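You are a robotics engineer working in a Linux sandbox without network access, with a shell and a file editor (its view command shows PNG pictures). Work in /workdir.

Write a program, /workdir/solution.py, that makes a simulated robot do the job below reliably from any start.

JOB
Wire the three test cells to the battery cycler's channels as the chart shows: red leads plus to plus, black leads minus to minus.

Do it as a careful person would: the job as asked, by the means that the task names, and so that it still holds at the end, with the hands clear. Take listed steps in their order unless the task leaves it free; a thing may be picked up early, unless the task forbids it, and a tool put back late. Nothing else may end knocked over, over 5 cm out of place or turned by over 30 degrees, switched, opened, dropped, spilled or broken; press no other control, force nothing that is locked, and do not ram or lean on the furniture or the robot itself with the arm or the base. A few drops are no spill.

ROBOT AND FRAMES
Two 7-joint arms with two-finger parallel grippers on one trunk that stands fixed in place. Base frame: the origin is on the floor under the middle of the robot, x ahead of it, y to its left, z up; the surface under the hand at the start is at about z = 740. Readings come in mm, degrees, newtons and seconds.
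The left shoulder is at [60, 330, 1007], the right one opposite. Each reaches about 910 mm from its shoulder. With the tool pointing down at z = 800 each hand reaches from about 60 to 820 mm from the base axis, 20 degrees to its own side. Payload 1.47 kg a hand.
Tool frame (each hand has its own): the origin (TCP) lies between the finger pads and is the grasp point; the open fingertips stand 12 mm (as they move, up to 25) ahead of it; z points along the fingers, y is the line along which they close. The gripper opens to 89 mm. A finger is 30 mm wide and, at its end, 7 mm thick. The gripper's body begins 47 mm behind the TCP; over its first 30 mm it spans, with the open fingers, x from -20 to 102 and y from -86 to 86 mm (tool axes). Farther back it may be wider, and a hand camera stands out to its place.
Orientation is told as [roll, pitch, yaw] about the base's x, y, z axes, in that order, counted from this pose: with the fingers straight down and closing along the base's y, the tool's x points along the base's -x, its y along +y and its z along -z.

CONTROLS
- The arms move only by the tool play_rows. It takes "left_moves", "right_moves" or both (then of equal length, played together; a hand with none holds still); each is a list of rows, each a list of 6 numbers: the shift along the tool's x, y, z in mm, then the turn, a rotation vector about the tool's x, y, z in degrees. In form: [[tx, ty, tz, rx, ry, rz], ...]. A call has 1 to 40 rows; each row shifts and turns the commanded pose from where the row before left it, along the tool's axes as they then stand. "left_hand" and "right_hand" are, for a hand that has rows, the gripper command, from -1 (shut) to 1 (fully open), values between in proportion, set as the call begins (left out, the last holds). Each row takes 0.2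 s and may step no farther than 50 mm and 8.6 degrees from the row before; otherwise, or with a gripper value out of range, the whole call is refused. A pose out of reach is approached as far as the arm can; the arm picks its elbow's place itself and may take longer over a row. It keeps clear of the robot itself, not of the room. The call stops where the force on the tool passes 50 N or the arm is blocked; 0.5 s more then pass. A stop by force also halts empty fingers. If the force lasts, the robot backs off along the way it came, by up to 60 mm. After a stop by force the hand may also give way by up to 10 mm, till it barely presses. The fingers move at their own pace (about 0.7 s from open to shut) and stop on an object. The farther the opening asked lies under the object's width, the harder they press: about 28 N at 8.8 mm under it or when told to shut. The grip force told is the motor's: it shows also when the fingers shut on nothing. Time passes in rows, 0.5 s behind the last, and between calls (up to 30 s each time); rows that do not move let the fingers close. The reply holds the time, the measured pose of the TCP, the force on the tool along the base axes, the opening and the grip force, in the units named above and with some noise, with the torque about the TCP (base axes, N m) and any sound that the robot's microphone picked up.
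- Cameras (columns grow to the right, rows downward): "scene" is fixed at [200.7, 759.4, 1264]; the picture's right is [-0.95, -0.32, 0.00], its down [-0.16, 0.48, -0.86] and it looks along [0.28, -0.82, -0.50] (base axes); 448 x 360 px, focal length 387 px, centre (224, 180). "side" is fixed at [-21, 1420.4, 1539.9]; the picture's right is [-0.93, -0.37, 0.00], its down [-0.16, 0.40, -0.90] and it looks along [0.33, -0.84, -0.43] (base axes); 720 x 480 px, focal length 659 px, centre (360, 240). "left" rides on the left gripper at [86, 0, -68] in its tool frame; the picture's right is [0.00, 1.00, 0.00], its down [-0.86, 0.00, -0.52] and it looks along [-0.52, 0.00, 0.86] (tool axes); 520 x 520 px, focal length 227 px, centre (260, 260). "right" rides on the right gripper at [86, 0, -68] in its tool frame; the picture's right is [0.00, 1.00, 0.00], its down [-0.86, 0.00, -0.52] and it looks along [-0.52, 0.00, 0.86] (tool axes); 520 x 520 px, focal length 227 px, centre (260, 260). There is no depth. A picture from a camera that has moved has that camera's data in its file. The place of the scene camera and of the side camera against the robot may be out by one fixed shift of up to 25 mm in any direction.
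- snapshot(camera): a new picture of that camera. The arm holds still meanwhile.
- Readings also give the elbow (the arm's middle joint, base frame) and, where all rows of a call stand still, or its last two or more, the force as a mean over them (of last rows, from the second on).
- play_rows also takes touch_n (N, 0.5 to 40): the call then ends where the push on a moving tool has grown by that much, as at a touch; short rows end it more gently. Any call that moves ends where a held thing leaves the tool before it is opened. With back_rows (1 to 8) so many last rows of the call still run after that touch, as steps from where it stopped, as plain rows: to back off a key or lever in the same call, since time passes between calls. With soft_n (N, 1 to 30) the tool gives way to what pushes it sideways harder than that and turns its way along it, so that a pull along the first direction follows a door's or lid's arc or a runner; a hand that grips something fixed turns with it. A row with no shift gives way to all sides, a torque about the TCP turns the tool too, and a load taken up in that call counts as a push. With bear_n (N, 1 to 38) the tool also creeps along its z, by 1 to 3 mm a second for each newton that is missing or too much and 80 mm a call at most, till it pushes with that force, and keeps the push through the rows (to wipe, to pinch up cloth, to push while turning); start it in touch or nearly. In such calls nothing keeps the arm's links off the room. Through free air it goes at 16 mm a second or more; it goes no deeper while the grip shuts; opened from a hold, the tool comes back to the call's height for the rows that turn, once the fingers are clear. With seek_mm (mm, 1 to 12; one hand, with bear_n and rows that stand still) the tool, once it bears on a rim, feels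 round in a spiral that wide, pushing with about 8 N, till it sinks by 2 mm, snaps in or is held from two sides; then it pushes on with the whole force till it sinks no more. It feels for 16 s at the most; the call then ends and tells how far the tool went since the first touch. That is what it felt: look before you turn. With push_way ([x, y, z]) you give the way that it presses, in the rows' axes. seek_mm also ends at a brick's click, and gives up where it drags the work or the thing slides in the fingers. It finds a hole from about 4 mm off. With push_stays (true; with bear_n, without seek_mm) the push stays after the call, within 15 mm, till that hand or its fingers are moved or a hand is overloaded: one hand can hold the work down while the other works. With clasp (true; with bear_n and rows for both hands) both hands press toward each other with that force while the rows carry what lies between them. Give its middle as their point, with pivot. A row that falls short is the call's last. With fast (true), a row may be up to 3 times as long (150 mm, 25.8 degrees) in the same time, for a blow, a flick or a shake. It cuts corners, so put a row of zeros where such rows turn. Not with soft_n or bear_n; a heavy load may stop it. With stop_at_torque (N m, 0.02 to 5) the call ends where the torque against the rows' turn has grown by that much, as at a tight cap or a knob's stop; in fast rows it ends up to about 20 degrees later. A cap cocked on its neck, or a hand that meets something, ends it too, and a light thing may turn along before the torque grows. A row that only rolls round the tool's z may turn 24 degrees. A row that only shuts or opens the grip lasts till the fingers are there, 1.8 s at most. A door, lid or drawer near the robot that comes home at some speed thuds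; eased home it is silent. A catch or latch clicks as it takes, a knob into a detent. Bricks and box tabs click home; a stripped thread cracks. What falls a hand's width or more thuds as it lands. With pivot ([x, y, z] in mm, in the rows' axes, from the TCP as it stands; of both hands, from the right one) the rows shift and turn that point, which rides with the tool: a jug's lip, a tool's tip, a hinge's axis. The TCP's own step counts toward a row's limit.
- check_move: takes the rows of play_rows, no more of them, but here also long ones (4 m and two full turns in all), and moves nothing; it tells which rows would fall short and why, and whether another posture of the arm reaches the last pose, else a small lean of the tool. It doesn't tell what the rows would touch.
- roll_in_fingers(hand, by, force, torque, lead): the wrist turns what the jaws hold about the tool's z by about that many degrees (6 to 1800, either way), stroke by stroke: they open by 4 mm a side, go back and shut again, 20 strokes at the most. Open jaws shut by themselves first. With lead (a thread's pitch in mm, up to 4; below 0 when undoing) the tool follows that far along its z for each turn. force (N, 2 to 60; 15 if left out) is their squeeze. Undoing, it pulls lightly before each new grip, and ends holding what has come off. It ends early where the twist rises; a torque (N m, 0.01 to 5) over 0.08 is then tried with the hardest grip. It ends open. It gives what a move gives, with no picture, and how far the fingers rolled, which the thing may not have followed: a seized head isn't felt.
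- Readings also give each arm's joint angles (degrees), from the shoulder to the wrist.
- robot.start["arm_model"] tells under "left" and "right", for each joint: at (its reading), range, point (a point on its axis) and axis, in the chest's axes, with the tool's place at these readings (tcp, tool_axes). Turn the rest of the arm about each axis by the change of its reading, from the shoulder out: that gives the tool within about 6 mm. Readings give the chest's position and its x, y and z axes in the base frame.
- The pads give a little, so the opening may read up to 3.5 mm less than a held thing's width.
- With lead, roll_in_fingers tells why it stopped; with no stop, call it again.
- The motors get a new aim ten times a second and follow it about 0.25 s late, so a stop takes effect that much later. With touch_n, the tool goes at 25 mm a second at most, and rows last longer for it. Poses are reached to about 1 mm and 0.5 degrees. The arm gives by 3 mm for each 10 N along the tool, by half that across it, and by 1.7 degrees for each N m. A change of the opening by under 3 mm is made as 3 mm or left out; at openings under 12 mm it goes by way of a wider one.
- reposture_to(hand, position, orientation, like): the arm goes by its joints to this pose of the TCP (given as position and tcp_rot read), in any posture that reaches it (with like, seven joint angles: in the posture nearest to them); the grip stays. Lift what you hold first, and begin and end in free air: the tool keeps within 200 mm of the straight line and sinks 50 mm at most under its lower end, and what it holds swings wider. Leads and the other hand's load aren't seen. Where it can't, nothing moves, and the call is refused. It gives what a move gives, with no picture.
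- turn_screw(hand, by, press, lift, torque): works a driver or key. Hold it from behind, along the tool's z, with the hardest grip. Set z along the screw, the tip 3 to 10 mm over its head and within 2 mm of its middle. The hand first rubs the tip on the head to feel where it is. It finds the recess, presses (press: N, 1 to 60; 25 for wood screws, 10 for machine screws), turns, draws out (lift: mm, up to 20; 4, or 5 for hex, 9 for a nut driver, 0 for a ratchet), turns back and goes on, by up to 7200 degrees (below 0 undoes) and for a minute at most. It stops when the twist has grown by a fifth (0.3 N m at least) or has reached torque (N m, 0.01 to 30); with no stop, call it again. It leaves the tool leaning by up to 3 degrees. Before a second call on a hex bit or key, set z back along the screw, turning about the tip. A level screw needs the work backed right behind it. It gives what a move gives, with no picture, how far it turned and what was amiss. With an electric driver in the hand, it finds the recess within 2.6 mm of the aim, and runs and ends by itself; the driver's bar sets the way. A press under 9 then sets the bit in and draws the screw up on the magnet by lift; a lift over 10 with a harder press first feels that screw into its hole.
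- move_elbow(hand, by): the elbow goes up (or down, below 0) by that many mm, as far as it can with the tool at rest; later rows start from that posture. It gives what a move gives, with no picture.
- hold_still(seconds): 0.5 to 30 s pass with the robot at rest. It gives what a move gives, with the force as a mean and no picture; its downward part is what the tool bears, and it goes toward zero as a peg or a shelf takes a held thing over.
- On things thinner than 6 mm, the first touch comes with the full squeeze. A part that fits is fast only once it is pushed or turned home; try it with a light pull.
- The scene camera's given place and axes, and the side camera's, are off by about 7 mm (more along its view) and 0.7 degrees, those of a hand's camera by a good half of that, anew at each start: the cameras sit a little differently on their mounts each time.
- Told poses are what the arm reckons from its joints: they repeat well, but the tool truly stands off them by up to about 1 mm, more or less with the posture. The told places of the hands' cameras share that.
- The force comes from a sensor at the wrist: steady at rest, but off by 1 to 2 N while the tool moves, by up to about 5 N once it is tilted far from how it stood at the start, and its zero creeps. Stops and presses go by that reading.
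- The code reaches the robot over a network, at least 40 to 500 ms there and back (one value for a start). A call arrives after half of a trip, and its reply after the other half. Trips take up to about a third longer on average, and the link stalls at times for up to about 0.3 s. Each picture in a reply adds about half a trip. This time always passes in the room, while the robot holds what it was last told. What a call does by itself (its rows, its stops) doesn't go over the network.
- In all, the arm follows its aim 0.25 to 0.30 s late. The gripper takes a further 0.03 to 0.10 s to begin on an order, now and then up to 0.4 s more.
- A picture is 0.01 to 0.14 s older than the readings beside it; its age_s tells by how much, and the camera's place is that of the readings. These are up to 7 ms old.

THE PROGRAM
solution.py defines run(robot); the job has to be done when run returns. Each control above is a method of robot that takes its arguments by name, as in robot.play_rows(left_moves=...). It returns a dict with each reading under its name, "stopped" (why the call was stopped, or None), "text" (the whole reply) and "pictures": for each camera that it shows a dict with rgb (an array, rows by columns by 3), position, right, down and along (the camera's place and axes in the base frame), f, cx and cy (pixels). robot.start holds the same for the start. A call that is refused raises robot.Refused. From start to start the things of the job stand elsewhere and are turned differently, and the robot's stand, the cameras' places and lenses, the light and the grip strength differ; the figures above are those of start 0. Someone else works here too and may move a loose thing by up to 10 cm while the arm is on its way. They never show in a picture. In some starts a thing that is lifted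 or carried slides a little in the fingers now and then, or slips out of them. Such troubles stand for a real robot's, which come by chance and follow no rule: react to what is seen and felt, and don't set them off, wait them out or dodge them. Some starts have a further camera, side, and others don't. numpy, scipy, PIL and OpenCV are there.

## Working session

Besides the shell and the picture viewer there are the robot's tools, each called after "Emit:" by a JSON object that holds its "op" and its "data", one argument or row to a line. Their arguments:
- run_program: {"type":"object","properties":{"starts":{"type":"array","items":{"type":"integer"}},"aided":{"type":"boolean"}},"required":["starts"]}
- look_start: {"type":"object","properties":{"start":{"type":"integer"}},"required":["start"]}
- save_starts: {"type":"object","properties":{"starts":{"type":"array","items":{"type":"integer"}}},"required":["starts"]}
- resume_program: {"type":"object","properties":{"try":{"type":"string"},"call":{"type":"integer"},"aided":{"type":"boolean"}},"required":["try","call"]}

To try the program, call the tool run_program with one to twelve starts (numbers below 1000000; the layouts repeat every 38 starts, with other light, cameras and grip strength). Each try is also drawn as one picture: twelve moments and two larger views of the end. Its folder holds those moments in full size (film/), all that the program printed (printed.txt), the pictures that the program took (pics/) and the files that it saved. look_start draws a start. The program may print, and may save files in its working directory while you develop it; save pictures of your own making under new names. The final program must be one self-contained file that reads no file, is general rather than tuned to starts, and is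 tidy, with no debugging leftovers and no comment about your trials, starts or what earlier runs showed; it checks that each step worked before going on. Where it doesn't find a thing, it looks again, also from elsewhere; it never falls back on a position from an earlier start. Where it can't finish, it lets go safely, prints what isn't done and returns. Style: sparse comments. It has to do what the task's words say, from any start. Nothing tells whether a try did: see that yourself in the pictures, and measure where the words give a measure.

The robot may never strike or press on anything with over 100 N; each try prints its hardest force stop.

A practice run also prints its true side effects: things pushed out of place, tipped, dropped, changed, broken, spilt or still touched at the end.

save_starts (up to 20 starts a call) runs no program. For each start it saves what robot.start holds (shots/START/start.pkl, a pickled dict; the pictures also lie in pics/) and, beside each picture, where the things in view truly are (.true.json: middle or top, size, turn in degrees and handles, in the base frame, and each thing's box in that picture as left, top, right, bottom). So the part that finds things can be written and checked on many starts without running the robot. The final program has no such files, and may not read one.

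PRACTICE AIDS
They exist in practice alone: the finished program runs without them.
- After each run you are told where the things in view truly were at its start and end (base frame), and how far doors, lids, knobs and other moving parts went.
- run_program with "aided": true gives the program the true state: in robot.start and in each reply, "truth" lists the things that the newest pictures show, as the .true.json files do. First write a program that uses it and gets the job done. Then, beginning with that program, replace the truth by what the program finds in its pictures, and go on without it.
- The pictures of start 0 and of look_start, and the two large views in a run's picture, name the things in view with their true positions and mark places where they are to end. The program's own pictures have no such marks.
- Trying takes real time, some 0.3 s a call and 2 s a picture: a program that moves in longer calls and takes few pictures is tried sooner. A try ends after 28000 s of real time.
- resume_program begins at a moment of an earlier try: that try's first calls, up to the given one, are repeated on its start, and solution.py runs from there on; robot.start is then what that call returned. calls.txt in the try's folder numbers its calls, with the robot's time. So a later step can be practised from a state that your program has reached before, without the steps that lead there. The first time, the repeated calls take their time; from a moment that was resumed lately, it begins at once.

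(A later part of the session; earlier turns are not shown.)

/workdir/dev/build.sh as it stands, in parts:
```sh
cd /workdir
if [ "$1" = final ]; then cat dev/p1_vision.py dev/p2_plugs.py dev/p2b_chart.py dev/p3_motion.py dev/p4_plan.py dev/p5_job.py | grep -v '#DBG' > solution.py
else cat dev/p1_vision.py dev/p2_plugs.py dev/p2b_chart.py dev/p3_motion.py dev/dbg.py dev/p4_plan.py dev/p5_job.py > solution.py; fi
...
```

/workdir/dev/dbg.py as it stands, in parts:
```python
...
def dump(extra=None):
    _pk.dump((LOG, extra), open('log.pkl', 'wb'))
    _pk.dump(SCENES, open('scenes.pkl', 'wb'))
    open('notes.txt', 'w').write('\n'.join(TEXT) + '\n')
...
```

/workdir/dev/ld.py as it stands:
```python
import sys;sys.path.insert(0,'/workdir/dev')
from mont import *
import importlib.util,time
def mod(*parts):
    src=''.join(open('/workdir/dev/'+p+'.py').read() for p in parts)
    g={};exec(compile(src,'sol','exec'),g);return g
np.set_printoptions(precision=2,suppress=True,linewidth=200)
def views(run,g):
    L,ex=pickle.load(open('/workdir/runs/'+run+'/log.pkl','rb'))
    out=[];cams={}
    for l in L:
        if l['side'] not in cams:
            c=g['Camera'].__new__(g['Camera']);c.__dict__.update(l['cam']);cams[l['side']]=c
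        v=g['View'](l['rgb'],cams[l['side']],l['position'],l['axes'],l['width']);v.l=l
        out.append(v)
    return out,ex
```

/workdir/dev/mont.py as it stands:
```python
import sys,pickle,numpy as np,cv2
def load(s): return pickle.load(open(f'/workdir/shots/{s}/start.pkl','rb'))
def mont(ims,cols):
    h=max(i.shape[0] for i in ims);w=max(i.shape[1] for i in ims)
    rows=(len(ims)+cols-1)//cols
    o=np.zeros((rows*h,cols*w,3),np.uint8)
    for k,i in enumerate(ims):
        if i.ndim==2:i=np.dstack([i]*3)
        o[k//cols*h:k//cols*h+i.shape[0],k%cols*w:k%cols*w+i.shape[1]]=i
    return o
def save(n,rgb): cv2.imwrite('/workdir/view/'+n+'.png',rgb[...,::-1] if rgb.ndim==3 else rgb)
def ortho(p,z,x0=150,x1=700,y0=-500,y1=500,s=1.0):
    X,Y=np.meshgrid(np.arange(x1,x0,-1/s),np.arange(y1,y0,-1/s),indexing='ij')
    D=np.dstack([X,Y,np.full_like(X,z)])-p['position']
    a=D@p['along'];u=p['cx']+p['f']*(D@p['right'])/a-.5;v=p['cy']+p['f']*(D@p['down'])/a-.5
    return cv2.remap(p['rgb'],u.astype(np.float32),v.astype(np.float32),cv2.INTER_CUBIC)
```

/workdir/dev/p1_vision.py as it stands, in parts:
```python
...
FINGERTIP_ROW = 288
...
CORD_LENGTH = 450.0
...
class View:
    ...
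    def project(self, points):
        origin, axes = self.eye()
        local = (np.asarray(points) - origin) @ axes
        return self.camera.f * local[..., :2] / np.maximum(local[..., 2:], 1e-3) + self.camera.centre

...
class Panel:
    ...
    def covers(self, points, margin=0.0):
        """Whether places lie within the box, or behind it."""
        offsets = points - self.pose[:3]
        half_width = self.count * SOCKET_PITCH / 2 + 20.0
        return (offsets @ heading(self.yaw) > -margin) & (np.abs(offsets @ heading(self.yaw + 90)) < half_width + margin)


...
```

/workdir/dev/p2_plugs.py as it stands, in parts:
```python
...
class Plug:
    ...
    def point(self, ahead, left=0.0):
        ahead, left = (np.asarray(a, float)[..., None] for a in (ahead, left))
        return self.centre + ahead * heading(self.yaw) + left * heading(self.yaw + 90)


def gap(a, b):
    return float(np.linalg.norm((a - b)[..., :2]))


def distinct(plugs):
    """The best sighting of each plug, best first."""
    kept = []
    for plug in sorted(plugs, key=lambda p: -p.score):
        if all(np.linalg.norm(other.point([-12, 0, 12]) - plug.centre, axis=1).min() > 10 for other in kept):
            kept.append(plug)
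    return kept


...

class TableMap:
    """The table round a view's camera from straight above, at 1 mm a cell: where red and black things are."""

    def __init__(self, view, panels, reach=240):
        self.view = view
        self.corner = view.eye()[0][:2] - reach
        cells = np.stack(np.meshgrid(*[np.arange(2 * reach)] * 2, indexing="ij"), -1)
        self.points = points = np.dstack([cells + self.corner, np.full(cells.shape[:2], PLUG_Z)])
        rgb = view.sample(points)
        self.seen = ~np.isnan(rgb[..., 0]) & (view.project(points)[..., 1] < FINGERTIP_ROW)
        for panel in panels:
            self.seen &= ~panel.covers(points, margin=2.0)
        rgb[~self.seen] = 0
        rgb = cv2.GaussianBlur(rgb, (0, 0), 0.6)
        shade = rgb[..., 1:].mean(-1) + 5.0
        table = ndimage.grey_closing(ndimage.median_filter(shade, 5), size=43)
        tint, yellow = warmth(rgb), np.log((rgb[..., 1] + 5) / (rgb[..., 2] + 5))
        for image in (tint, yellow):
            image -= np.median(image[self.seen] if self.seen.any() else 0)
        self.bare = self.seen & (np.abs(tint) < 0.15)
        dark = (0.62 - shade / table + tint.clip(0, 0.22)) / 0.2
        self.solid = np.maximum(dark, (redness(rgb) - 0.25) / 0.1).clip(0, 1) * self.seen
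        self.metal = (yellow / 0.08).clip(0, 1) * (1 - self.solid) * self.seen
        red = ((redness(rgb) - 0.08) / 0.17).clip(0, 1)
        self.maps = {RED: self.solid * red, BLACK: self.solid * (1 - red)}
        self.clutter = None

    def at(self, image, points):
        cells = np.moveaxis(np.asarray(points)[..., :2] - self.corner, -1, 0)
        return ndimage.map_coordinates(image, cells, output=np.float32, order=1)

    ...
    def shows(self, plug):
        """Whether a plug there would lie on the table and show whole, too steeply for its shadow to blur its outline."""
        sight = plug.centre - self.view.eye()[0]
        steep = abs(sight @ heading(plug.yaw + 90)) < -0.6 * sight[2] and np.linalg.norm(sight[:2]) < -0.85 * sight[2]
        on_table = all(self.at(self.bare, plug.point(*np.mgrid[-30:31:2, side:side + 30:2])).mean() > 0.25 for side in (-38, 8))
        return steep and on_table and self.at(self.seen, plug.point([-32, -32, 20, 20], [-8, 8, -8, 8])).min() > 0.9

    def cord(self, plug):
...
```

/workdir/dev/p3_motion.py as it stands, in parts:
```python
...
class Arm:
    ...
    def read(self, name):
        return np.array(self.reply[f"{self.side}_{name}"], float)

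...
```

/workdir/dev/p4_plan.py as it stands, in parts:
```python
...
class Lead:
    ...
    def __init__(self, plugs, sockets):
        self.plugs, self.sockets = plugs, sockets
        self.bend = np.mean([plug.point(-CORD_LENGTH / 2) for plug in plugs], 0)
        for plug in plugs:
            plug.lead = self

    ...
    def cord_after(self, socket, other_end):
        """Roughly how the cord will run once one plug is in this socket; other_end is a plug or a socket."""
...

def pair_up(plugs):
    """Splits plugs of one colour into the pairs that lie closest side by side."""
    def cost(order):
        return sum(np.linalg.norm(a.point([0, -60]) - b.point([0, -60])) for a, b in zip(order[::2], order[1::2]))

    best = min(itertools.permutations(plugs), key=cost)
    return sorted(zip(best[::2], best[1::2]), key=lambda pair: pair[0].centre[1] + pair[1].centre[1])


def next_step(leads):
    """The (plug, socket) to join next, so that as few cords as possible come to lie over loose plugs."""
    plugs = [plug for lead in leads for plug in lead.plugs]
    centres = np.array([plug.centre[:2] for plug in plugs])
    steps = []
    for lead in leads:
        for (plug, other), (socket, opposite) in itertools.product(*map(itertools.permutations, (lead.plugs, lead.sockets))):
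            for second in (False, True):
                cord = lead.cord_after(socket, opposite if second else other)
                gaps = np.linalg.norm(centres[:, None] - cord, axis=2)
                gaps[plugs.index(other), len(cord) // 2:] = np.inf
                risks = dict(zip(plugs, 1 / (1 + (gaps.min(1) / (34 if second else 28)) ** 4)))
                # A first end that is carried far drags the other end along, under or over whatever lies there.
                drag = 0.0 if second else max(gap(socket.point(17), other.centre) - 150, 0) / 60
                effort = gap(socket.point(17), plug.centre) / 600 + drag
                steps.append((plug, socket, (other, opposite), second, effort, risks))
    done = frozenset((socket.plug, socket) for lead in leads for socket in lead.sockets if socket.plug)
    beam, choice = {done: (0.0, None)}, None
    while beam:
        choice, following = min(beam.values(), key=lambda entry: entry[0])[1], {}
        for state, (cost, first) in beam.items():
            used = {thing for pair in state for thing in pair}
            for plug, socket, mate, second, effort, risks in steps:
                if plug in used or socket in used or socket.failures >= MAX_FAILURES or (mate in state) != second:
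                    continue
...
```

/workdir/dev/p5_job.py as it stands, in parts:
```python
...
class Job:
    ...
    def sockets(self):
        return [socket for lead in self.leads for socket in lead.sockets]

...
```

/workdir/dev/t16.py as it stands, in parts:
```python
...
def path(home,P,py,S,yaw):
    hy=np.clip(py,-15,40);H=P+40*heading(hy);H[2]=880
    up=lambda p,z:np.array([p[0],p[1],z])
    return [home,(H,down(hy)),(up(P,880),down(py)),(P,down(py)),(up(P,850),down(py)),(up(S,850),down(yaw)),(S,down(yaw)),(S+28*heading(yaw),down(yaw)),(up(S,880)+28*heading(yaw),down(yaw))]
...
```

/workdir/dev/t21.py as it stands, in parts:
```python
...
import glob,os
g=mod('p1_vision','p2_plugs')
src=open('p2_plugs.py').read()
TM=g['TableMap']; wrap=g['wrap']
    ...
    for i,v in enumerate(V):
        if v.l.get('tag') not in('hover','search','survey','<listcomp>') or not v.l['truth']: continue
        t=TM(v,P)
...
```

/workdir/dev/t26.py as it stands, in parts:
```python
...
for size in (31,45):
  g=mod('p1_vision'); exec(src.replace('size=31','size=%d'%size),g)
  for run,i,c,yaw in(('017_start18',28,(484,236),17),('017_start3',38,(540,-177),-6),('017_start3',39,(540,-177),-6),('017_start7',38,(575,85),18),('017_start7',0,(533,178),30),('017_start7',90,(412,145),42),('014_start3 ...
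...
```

View /workdir/view/a.png

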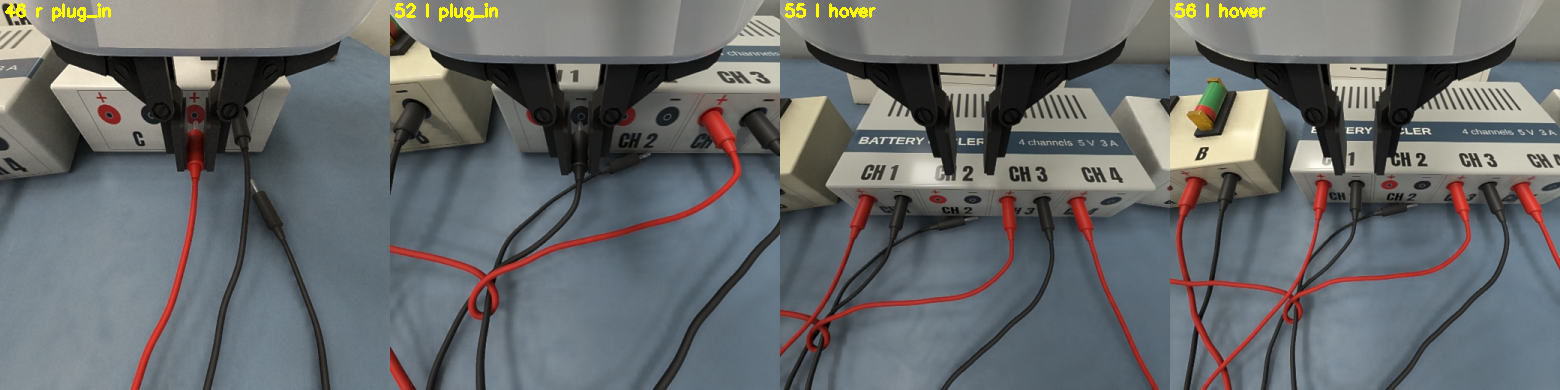

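```bash
cd /workdir/dev && python3 - <<'EOF'
def rep(a,b):
    global s
    assert s.count(a)==1,(s.count(a),a)
    s=s.replace(a,b)
s=open('p2_plugs.py').read()
rep('''        self.seen = ~np.isnan(rgb[..., 0]) & (view.project(points)[..., 1] < FINGERTIP_ROW)
        for panel in panels:
            self.seen &= ~panel.covers(points, margin=2.0)
''','''        self.boxes = np.any([panel.covers(points, margin=2.0) for panel in panels], 0)
        self.seen = ~np.isnan(rgb[..., 0]) & (view.project(points)[..., 1] < FINGERTIP_ROW) & ~self.boxes
''')
rep('''        on_table = all(self.at(self.bare, plug.point(*np.mgrid[-30:31:2, side:side + 30:2])).mean() > 0.25 for side in (-38, 8))
        return steep and on_table and self.at(self.seen, plug.point([-32, -32, 20, 20], [-8, 8, -8, 8])).min() > 0.9
''','''        sides = [plug.point(*np.mgrid[-30:31:2, side:side + 30:2]) for side in (-38, 8)]
        on_table = all(self.at(self.bare | self.boxes, side).mean() > 0.25 for side in sides)
        whole = self.at(self.seen | self.boxes, plug.point([-32, -32, 20, 20], [-8, 8, -8, 8])).min() > 0.9
        return steep and on_table and whole
''')
open('p2_plugs.py','w').write(s)

s=open('p4_plan.py').read()
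rep('''        self.plugs, self.sockets = plugs, sockets
''','''        self.plugs = sorted(plugs, key=lambda plug: plug.centre[1])
        self.sockets = sorted(sockets, key=lambda socket: socket.point()[1])
''')
a=s.index('def next_step(');b=s.index('    done = frozenset')
s=s[:a]+'''def next_step(leads):
    """The (plug, socket) to join next, so that as few cords as possible come to lie over loose plugs or sweep them along."""
    plugs = [plug for lead in leads for plug in lead.plugs]
    steps = [(plug, socket, (other, opposite), second, *lead.step_costs(plug, socket, second, plugs))
             for lead in leads for plug, other in itertools.permutations(lead.plugs)
             for socket, opposite in itertools.permutations(lead.sockets) for second in (False, True)]
'''+s[b:]
rep('''

def pair_up(''','''
    def step_costs(self, plug, socket, second, plugs):
        """The effort of putting the first or second end in, and the risk to each of these plugs if it lies loose then."""
        i, j = self.plugs.index(plug), self.sockets.index(socket)
        other, crossed = self.plugs[1 - i], i != j
        centres = np.array([each.centre[:2] for each in plugs])
        cord = self.cord_after(socket, self.sockets[1 - j] if second else other)
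        gaps = np.linalg.norm(centres[:, None] - cord, axis=2)
        gaps[plugs.index(other), len(cord) // 2:] = np.inf
        risks, effort = 1 / (1 + (gaps.min(1) / 28) ** 4), gap(socket.point(17), plug.centre) / 600
        if second:
            # A cord that is pulled nearly straight sweeps the table, the more so with a loop from crossed ends.
            right, left = (each.point(60)[1] for each in self.sockets)
            between = (np.minimum(centres[:, 1] - right, left - centres[:, 1]) / 30 + 0.5).clip(0, 1)
            risks += between * 2 * ((left - right) / CORD_LENGTH) ** 2 * (1 + crossed)
        else:
            effort += max(gap(socket.point(17), other.centre) - 150, 0) / 60 + 0.3 * crossed
        return effort, dict(zip(plugs, risks))


def pair_up(''')
open('p4_plan.py','w').write(s)
EOF
cat > t27.py <<'EOF'
from ld import *
import glob,os
g=mod('p1_vision','p2_plugs','p2b_chart','p3_motion','p4_plan')
cache=pickle.load(open('/tmp/lay.pkl','rb')) if os.path.exists('/tmp/lay.pkl') else {}
for r in sorted(glob.glob('/workdir/runs/01[78]_*'),key=lambda s:int(s.split('start')[-1])):
    run=r.split('/')[-1];n=run.split('start')[-1]
    if n not in cache:
        V,ex=views(run,g);P=[g['Panel'](k,p) for k,p in zip((4,8,4),ex)]
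        seen=[p for v in V if v.l['tag'] in('survey','<listcomp>') for p in g['TableMap'](v,P).plugs()]
        cache[n]=(ex,[(p.colour,p.centre,p.yaw,p.score) for p in g['distinct'](seen)])
        pickle.dump(cache,open('/tmp/lay.pkl','wb'))
for n,(ex,pl) in cache.items():
    P=[g['Panel'](k,p) for k,p in zip((4,8,4),ex)];leads=[]
    for pole,(colour,sign) in enumerate((('red','+'),('black','-'))):
        links=[[g['Socket'](P[2*(c//2)],2*(c%2)+pole,'ABCD'[c]+sign),g['Socket'](P[1],2*h+pole,str(h+1)+sign)] for c,h in((0,2),(1,0),(3,3))]
        links.sort(key=lambda l:l[0].point()[1]+l[1].point()[1])
        leads+=[g['Lead'](a,b) for a,b in zip(g['pair_up']([g['Plug'](*p) for p in pl if p[0]==colour][:6]),links)]
    o=[]
    while st:=g['next_step'](leads):
        st[1].plug=st[0];L=st[0].lead;o.append(st[1].name+('x' if L.plugs.index(st[0])!=L.sockets.index(st[1]) else ' '))
    print(n.rjust(2),len(pl),round(min(p[3] for p in pl),2),' '.join(o))
g=mod('p1_vision','p2_plugs')
V,ex=views('018_start7',g);P=[g['Panel'](k,p) for k,p in zip((4,8,4),ex)]
for i in range(55,60): print(i,[(p.colour,p.centre[:2].round().tolist(),round(p.yaw),round(float(p.score),2)) for p in g['TableMap'](V[i],P).plugs()])
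EOF
timeout 570 python3 t27.py
```

```text
 0 12 0.95 D-x 3-x 3+x B-  B+  1-  1+  A+x A-x 4+  D+  4-x
 1 12 0.98 3-x B+x B-  1-  3+  1+x A+  A-x D-  4+  4-  D+ 
 2 12 0.96 3-x 3+  B+x B-  1-  1+x A+  A-x D-  4+  4-  D+ 
 3 12 0.96 3-x 3+x B+  1-  B-  1+  A+x A-x D-  4+  4-  D+ 
 4 12 0.91 D-  3-x 3+  1-  B-  B+x 1+x A+  A-x 4+  4-  D+ 
 5 12 0.99 D-x 3-x 3+x B+x B-  1-  1+x A+x A-x 4+  D+  4-x
 6 12 0.97 3-x B+x B-  1-  3+  1+x A+  A-x 4+  D-  4-  D+ 
 7 12 0.96 D-x 4+  3-x 3+x B-  B+x 1-  1+x A+x A-x D+  4-x
 8 12 0.96 3-x 3+x B+  1+  B-  1-  A+x A-x D-  4+  4-  D+ 
 9 12 0.97 D-x 3-x B+x B-  1-  3+  1+x A+  A-x 4+  D+  4-x
10 12 0.97 B+x 3-x 3+  B-  1-  1+x A+  A-x 4+  D-  4-  D+ 
11 12 0.95 1-  D-x 3-x B+  B-  3+  1+  A+  A-x 4+  D+  4-x
12 12 0.95 D-x 3-x 3+  1+  1-x B-x B+  A+  A-x 4+  D+  4-x
13 12 0.97 B+x 3-x 1-  3+  B-  1+x A+  A-x 4+  D-  4-  D+ 
14 12 0.93 D-  4+  B-  4-  D+  3-  3+  1-  B+  1+  A-  A+ 
15 12 0.95 B+x 3-x 3+x B-  1-  1+x A+x A-x D-  4+  4-  D+ 
16 12 0.92 3-x B+  B-  1-  3+  1+  A+  A-x D-  4+  4-  D+ 
17 12 0.97 3-x B+x B-  1-  3+  1+x A+  A-x 4+  D-  4-  D+ 
18 12 0.91 D-x 3-x 3+x B+x B-  1-  1+x A+x A-x 4+  D+  4-x
19 12 0.95 B+x B-x 3-x 1-x 3+  1+x A+  A-x 4+  D-  4-  D+ 
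55 [('red', [608.0, -78.0], -2, 0.48)]
56 [('red', [609.0, -97.0], -7, 0.45), ('red', [608.0, 96.0], -3, 0.45)]
57 [('red', [608.0, -156.0], 0, 0.49), ('red', [609.0, -59.0], -3, 0.46)]
58 []
59 [('red', [607.0, -78.0], -1, 0.56), ('black', [608.0, -126.0], 0, 0.51), ('black', [607.0, 64.0], -11, 0.4)]
```

```bash
cd /workdir && ls dev && wc -l dev/p*.py && cat dev/p2_plugs.py
```

```text
base.py
blocked.py
build.sh
cal0.py
cal1.py
crop.py
dbg.py
e1.py
e2.py
e3.py
e4.py
e5.py
e6.py
e7.py
e8.py
e9.py
ik.py
ld.py
maps.py
mont.py
notes.sh
p1_vision.py
p2_new.py
p2_plugs.py
p2b_chart.py
p3_motion.py
p3a_linkage.py
p4_plan.py
p5_job.py
pinv.py
scenes.py
show.py
sol_012.py
sum.sh
t1.py
t10.py
t11.py
t12.py
t13.py
t14.py
t15.py
t16.py
t17.py
t18.py
t19.py
t2.py
t20.py
t21.py
t22.py
t23.py
t24.py
t25.py
t26.py
t27.py
t3.py
t4.py
t5.py
t6.py
t7.py
t8.py
t9.py
  307 dev/p1_vision.py
  193 dev/p2_new.py
  205 dev/p2_plugs.py
   67 dev/p2b_chart.py
  187 dev/p3_motion.py
   44 dev/p3a_linkage.py
   85 dev/p4_plan.py
  449 dev/p5_job.py
   42 dev/pinv.py
 1579 total


# ---------------------------------------------------------------- plugs

class Plug:
    """A plug lying on the table: the middle of its barrel, and the way its pin points."""

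    def __init__(self, colour, centre, yaw, score=1.0):
        self.colour, self.centre, self.yaw, self.score = colour, np.array([*centre[:2], PLUG_Z]), wrap(yaw), score
        self.lead, self.tried = None, []

    def point(self, ahead, left=0.0):
        ahead, left = (np.asarray(a, float)[..., None] for a in (ahead, left))
        return self.centre + ahead * heading(self.yaw) + left * heading(self.yaw + 90)


def gap(a, b):
    return float(np.linalg.norm((a - b)[..., :2]))


def distinct(plugs):
    """The best sighting of each plug, best first."""
    kept = []
    for plug in sorted(plugs, key=lambda p: -p.score):
        if all(np.linalg.norm(other.point([-12, 0, 12]) - plug.centre, axis=1).min() > 10 for other in kept):
            kept.append(plug)
    return kept


def plug_pattern():
    """Points on and round a plug, as (ahead, left), with their weights for its colour and for metal."""
    barrel = np.arange(-15.5, 16, 2.2)
    parts = [(barrel, [-5, -2.5, 0, 2.5, 5], 0.9, 0.0),
             (barrel, [-10, -8, 8, 10], -0.35, 0.0),
             ([19, 21, 23], [-5.5, -3.5, 3.5, 5.5], -0.25, 0.0),
             ([20, 23, 26, 29, 32], [0], 0.0, 0.3),
             ([26, 29, 32], [-5, 5], 0.0, -0.3),
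             ([-19, -21, -23], [-2, 0, 2], 0.2, 0.0),
             ([-26, -29, -32], [0], 0.1, 0.0),
             ([-21, -24, -27, -30], [-6, 6], -0.3, 0.0)]
    return np.array([[a, b, *np.divide(weights, len(ahead) * len(left))]
                     for ahead, left, *weights in parts for a in ahead for b in left])


class TableMap:
    """The table round a view's camera from straight above, at 1 mm a cell: where red and black things are."""

    def __init__(self, view, panels, reach=240):
        self.view = view
        self.corner = view.eye()[0][:2] - reach
        cells = np.stack(np.meshgrid(*[np.arange(2 * reach)] * 2, indexing="ij"), -1)
        self.points = points = np.dstack([cells + self.corner, np.full(cells.shape[:2], PLUG_Z)])
        rgb = view.sample(points)
        self.boxes = np.any([panel.covers(points, margin=2.0) for panel in panels], 0)
        self.seen = ~np.isnan(rgb[..., 0]) & (view.project(points)[..., 1] < FINGERTIP_ROW) & ~self.boxes
        rgb[~self.seen] = 0
        rgb = cv2.GaussianBlur(rgb, (0, 0), 0.6)
        shade = rgb[..., 1:].mean(-1) + 5.0
        table = ndimage.grey_closing(ndimage.median_filter(shade, 5), size=43)
        tint, yellow = warmth(rgb), np.log((rgb[..., 1] + 5) / (rgb[..., 2] + 5))
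        for image in (tint, yellow):
            image -= np.median(image[self.seen] if self.seen.any() else 0)
        self.bare = self.seen & (np.abs(tint) < 0.15)
        dark = (0.62 - shade / table + tint.clip(0, 0.22)) / 0.2
        self.solid = np.maximum(dark, (redness(rgb) - 0.25) / 0.1).clip(0, 1) * self.seen
        self.metal = (yellow / 0.08).clip(0, 1) * (1 - self.solid) * self.seen
        red = ((redness(rgb) - 0.08) / 0.17).clip(0, 1)
        self.maps = {RED: self.solid * red, BLACK: self.solid * (1 - red)}
        self.clutter = None

    def at(self, image, points):
        cells = np.moveaxis(np.asarray(points)[..., :2] - self.corner, -1, 0)
        return ndimage.map_coordinates(image, cells, output=np.float32, order=1)

    def extend(self, other):
        """Fills in what only another map shows."""
        new = ~self.seen & (other.at(other.seen, self.points) > 0.99)
        for mine, theirs in zip((self.solid, *self.maps.values()), (other.solid, *other.maps.values())):
            mine[new] = other.at(theirs, self.points[new])
        self.seen |= new

    def best_fits(self, colour, centres, yaws):
        """For each centre, the best score of the plug pattern and its yaw."""
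        pattern = plug_pattern()
        points = centres[:, None, None] + [pattern[:, :2] @ [heading(yaw)[:2], heading(yaw + 90)[:2]] for yaw in yaws]
        scores = sum(self.at(image, points[:, :, weights != 0]) @ weights[weights != 0]
                     for image, weights in zip((self.maps[colour], self.metal), pattern[:, 2:].T)) - 0.5
        return scores.max(1), np.asarray(yaws)[scores.argmax(1)]

    def plugs(self):
        found = []
        for colour, image in self.maps.items():
            thick = ndimage.uniform_filter(image, 7)[::3, ::3] > 0.8
            seeds = (np.argwhere(thick) * 3 + self.corner)[:3000]
            scores, yaws = self.best_fits(colour, seeds, np.arange(0, 360, 12.0))
            while len(seeds) and scores.max() > 0.35:
                centre, yaw = seeds[scores.argmax()], yaws[scores.argmax()]
                scores[np.linalg.norm(seeds - centre, axis=1) < 8] = 0
                for step in (1.0, 0.4):
                    near = centre + step * np.array(list(itertools.product(range(-3, 4), repeat=2)))
                    score, turn = self.best_fits(colour, near, yaw + 2 * step * np.arange(-4, 5))
                    best = score > score.max() - 0.01
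                    centre, yaw = near[best].mean(0), turn[best].mean()
                found.append(Plug(colour, centre, yaw, score.max()))
        found = [plug for plug in found if self.at(self.solid, plug.point(*np.mgrid[-14:15, -4:5])).mean() > 0.86]
        return [plug for plug in distinct(found) if plug.score > 0.4 and self.shows(plug)]

    def shows(self, plug):
        """Whether a plug there would lie on the table and show whole, too steeply for its shadow to blur its outline."""
        sight = plug.centre - self.view.eye()[0]
        steep = abs(sight @ heading(plug.yaw + 90)) < -0.6 * sight[2] and np.linalg.norm(sight[:2]) < -0.85 * sight[2]
        sides = [plug.point(*np.mgrid[-30:31:2, side:side + 30:2]) for side in (-38, 8)]
        on_table = all(self.at(self.bare | self.boxes, side).mean() > 0.25 for side in sides)
        whole = self.at(self.seen | self.boxes, plug.point([-32, -32, 20, 20], [-8, 8, -8, 8])).min() > 0.9
        return steep and on_table and whole

    def cord(self, plug):
        """The plug's cord as far as it shows, traced back from the plug as (point, yaw toward the plug)."""
        point, yaw, path = plug.point(-BOOT_END), plug.yaw, []
        turns = np.arange(-24.0, 25.0, 3.0)
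        for _ in range(int(CORD_LENGTH / 2 / TRACE_STEP)):
            rays = point - np.array([heading(yaw + turn) for turn in turns])[:, None] * np.arange(3.0, 14.0)[:, None]
            beside = 2.0 * np.array([heading(yaw + turn + 90) for turn in turns])[:, None]
            own = (2 * self.at(self.maps[plug.colour], rays) + self.at(self.solid, rays + beside)
                   + self.at(self.solid, rays - beside) + self.at(self.solid, rays)).mean(1) / 5
            if own.max() < 0.25:
                break
            yaw += turns[np.argmax(own - 0.1 * (turns / 24) ** 2)]
            point = point - TRACE_STEP * heading(yaw)
            if np.linalg.norm(point - plug.centre) < 30:
                break
            path.append((point, yaw))
        return path

    def draw(self, image, points, thickness, value):
        cells = np.rint(np.asarray(points)[:, 1::-1] - self.corner[::-1]).astype(np.int32)
        cv2.polylines(image, [cells], False, value, thickness)

    def mark_clutter(self, plug, others, filled):
        """Marks where a finger coming down might meet anything but this plug and its own cord.

        One picture doesn't tell a cord's height, so near filled sockets it counts at every height it may hang at.
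        """
        foreign = (self.solid > 0.6).astype(np.uint8)
        self.draw(foreign, [plug.point(-BOOT_END), *[point for point, _ in self.cord(plug)]], 11, 0)
        foreign |= self.solid - self.maps[plug.colour] > 0.6
        self.draw(foreign, plug.point([-13, 9]), 22, 0)
        self.draw(foreign, plug.point([-BOOT_END, 32]), 11, 0)
        foreign = cv2.morphologyEx(foreign, cv2.MORPH_OPEN, np.ones((2, 2), np.uint8)).astype(np.float32)
        clutter, eye = foreign.copy(), self.view.eye()[0]
        for other in others:
            self.draw(foreign, other.point([-22, 24]), 18, 0)
        hanging = np.zeros(foreign.shape, np.uint8)
        for socket in filled:
            self.draw(hanging, socket.point([0, 60]), 330, 1)
        for z in np.arange(PLUG_Z + 7, SOCKET_Z, 7):
            scale = (eye[2] - z) / (eye[2] - PLUG_Z)
            shift = (1 - scale) * (eye[:2] - self.corner)[::-1]
            raised = cv2.warpAffine(foreign, np.column_stack([scale * np.eye(2), shift]), foreign.shape)
            clutter = np.maximum(clutter, raised * hanging)
        for other in others:
            self.draw(clutter, other.point([-BOOT_END, 34]), 5, 1)
        for socket in filled:
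            self.draw(clutter, socket.point([0, 25]), 44, 1)
            self.draw(clutter, socket.point([0, 60]), 8, 1)
        self.clutter = clutter

    def overlap(self, places, yaw, area, unseen=0.0):
        """The square mm of clutter in a (rear, front, half width) area set at each place; what isn't seen may count too."""
        rear, front, half = area
        spots = np.mgrid[rear:front + 0.1:2, -half:half + 0.1:2].reshape(2, -1).T
        points = np.asarray(places)[..., None, :] + spots @ [heading(yaw), heading(yaw + 90)]
        return 4 * np.maximum(self.at(self.clutter, points), unseen and unseen * (1 - self.at(self.seen, points))).sum(-1)


class Hold:
    """A way to take a plug, or its cord `arc` behind it, where that runs at the yaw `along`; the hand is turned by `skew`."""

    def __init__(self, plug, place, along, skew, arc=0.0):
        self.plug, self.place, self.yaw, self.skew, self.arc = plug, place, along + skew, skew, arc
        self.ahead = (place - plug.centre) @ heading(plug.yaw)
        self.flip = 180.0 * (abs(skew) > 90)
        slant = abs(np.tan(np.radians(skew)))
        self.opening = (14.0 if arc else OPENING) + 30 * slant
        self.drawback = (20 + arc / 6 if arc else abs(self.ahead + GRIP_BACK) / 2) + 12 * slant + self.flip / 30

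    def blockage(self, table):
        """The clutter under the open fingers, and more where this hold has been tried already."""
        repeats = sum(gap(self.place, place) < (20 if self.arc else 7) for place in self.plug.tried)
        return table.overlap(self.place, self.yaw, (-16, 16, self.opening / 2 + 9), unseen=0.5) + 60 * repeats

    def suits_plugging(self):
        return not self.arc and abs(self.skew) <= 20 and GRIP_BACK - 1 < -self.ahead < 12

    def draws(self):
        """Ways to draw the plug with this hold, as (where the hand goes, its turn, the plug afterwards)."""
        plug, yaw = self.plug, wrap(self.yaw - self.flip)
        for way, length in itertools.product(range(0, 360, 15), (28, 40, 55, 75, 100, 140)):
            goal = self.place + length * heading(way)
            if not self.arc:
                new_yaw = np.clip(yaw, -12, 12)
                yield goal, new_yaw - yaw, Plug(plug.colour, goal - self.ahead * heading(new_yaw), new_yaw)
            elif gap(goal, plug.centre) > self.arc + 35:
                new_yaw = yaw_of(plug.centre - goal)
                yield goal, 0.0, Plug(plug.colour, goal + self.arc * heading(new_yaw), new_yaw)
```

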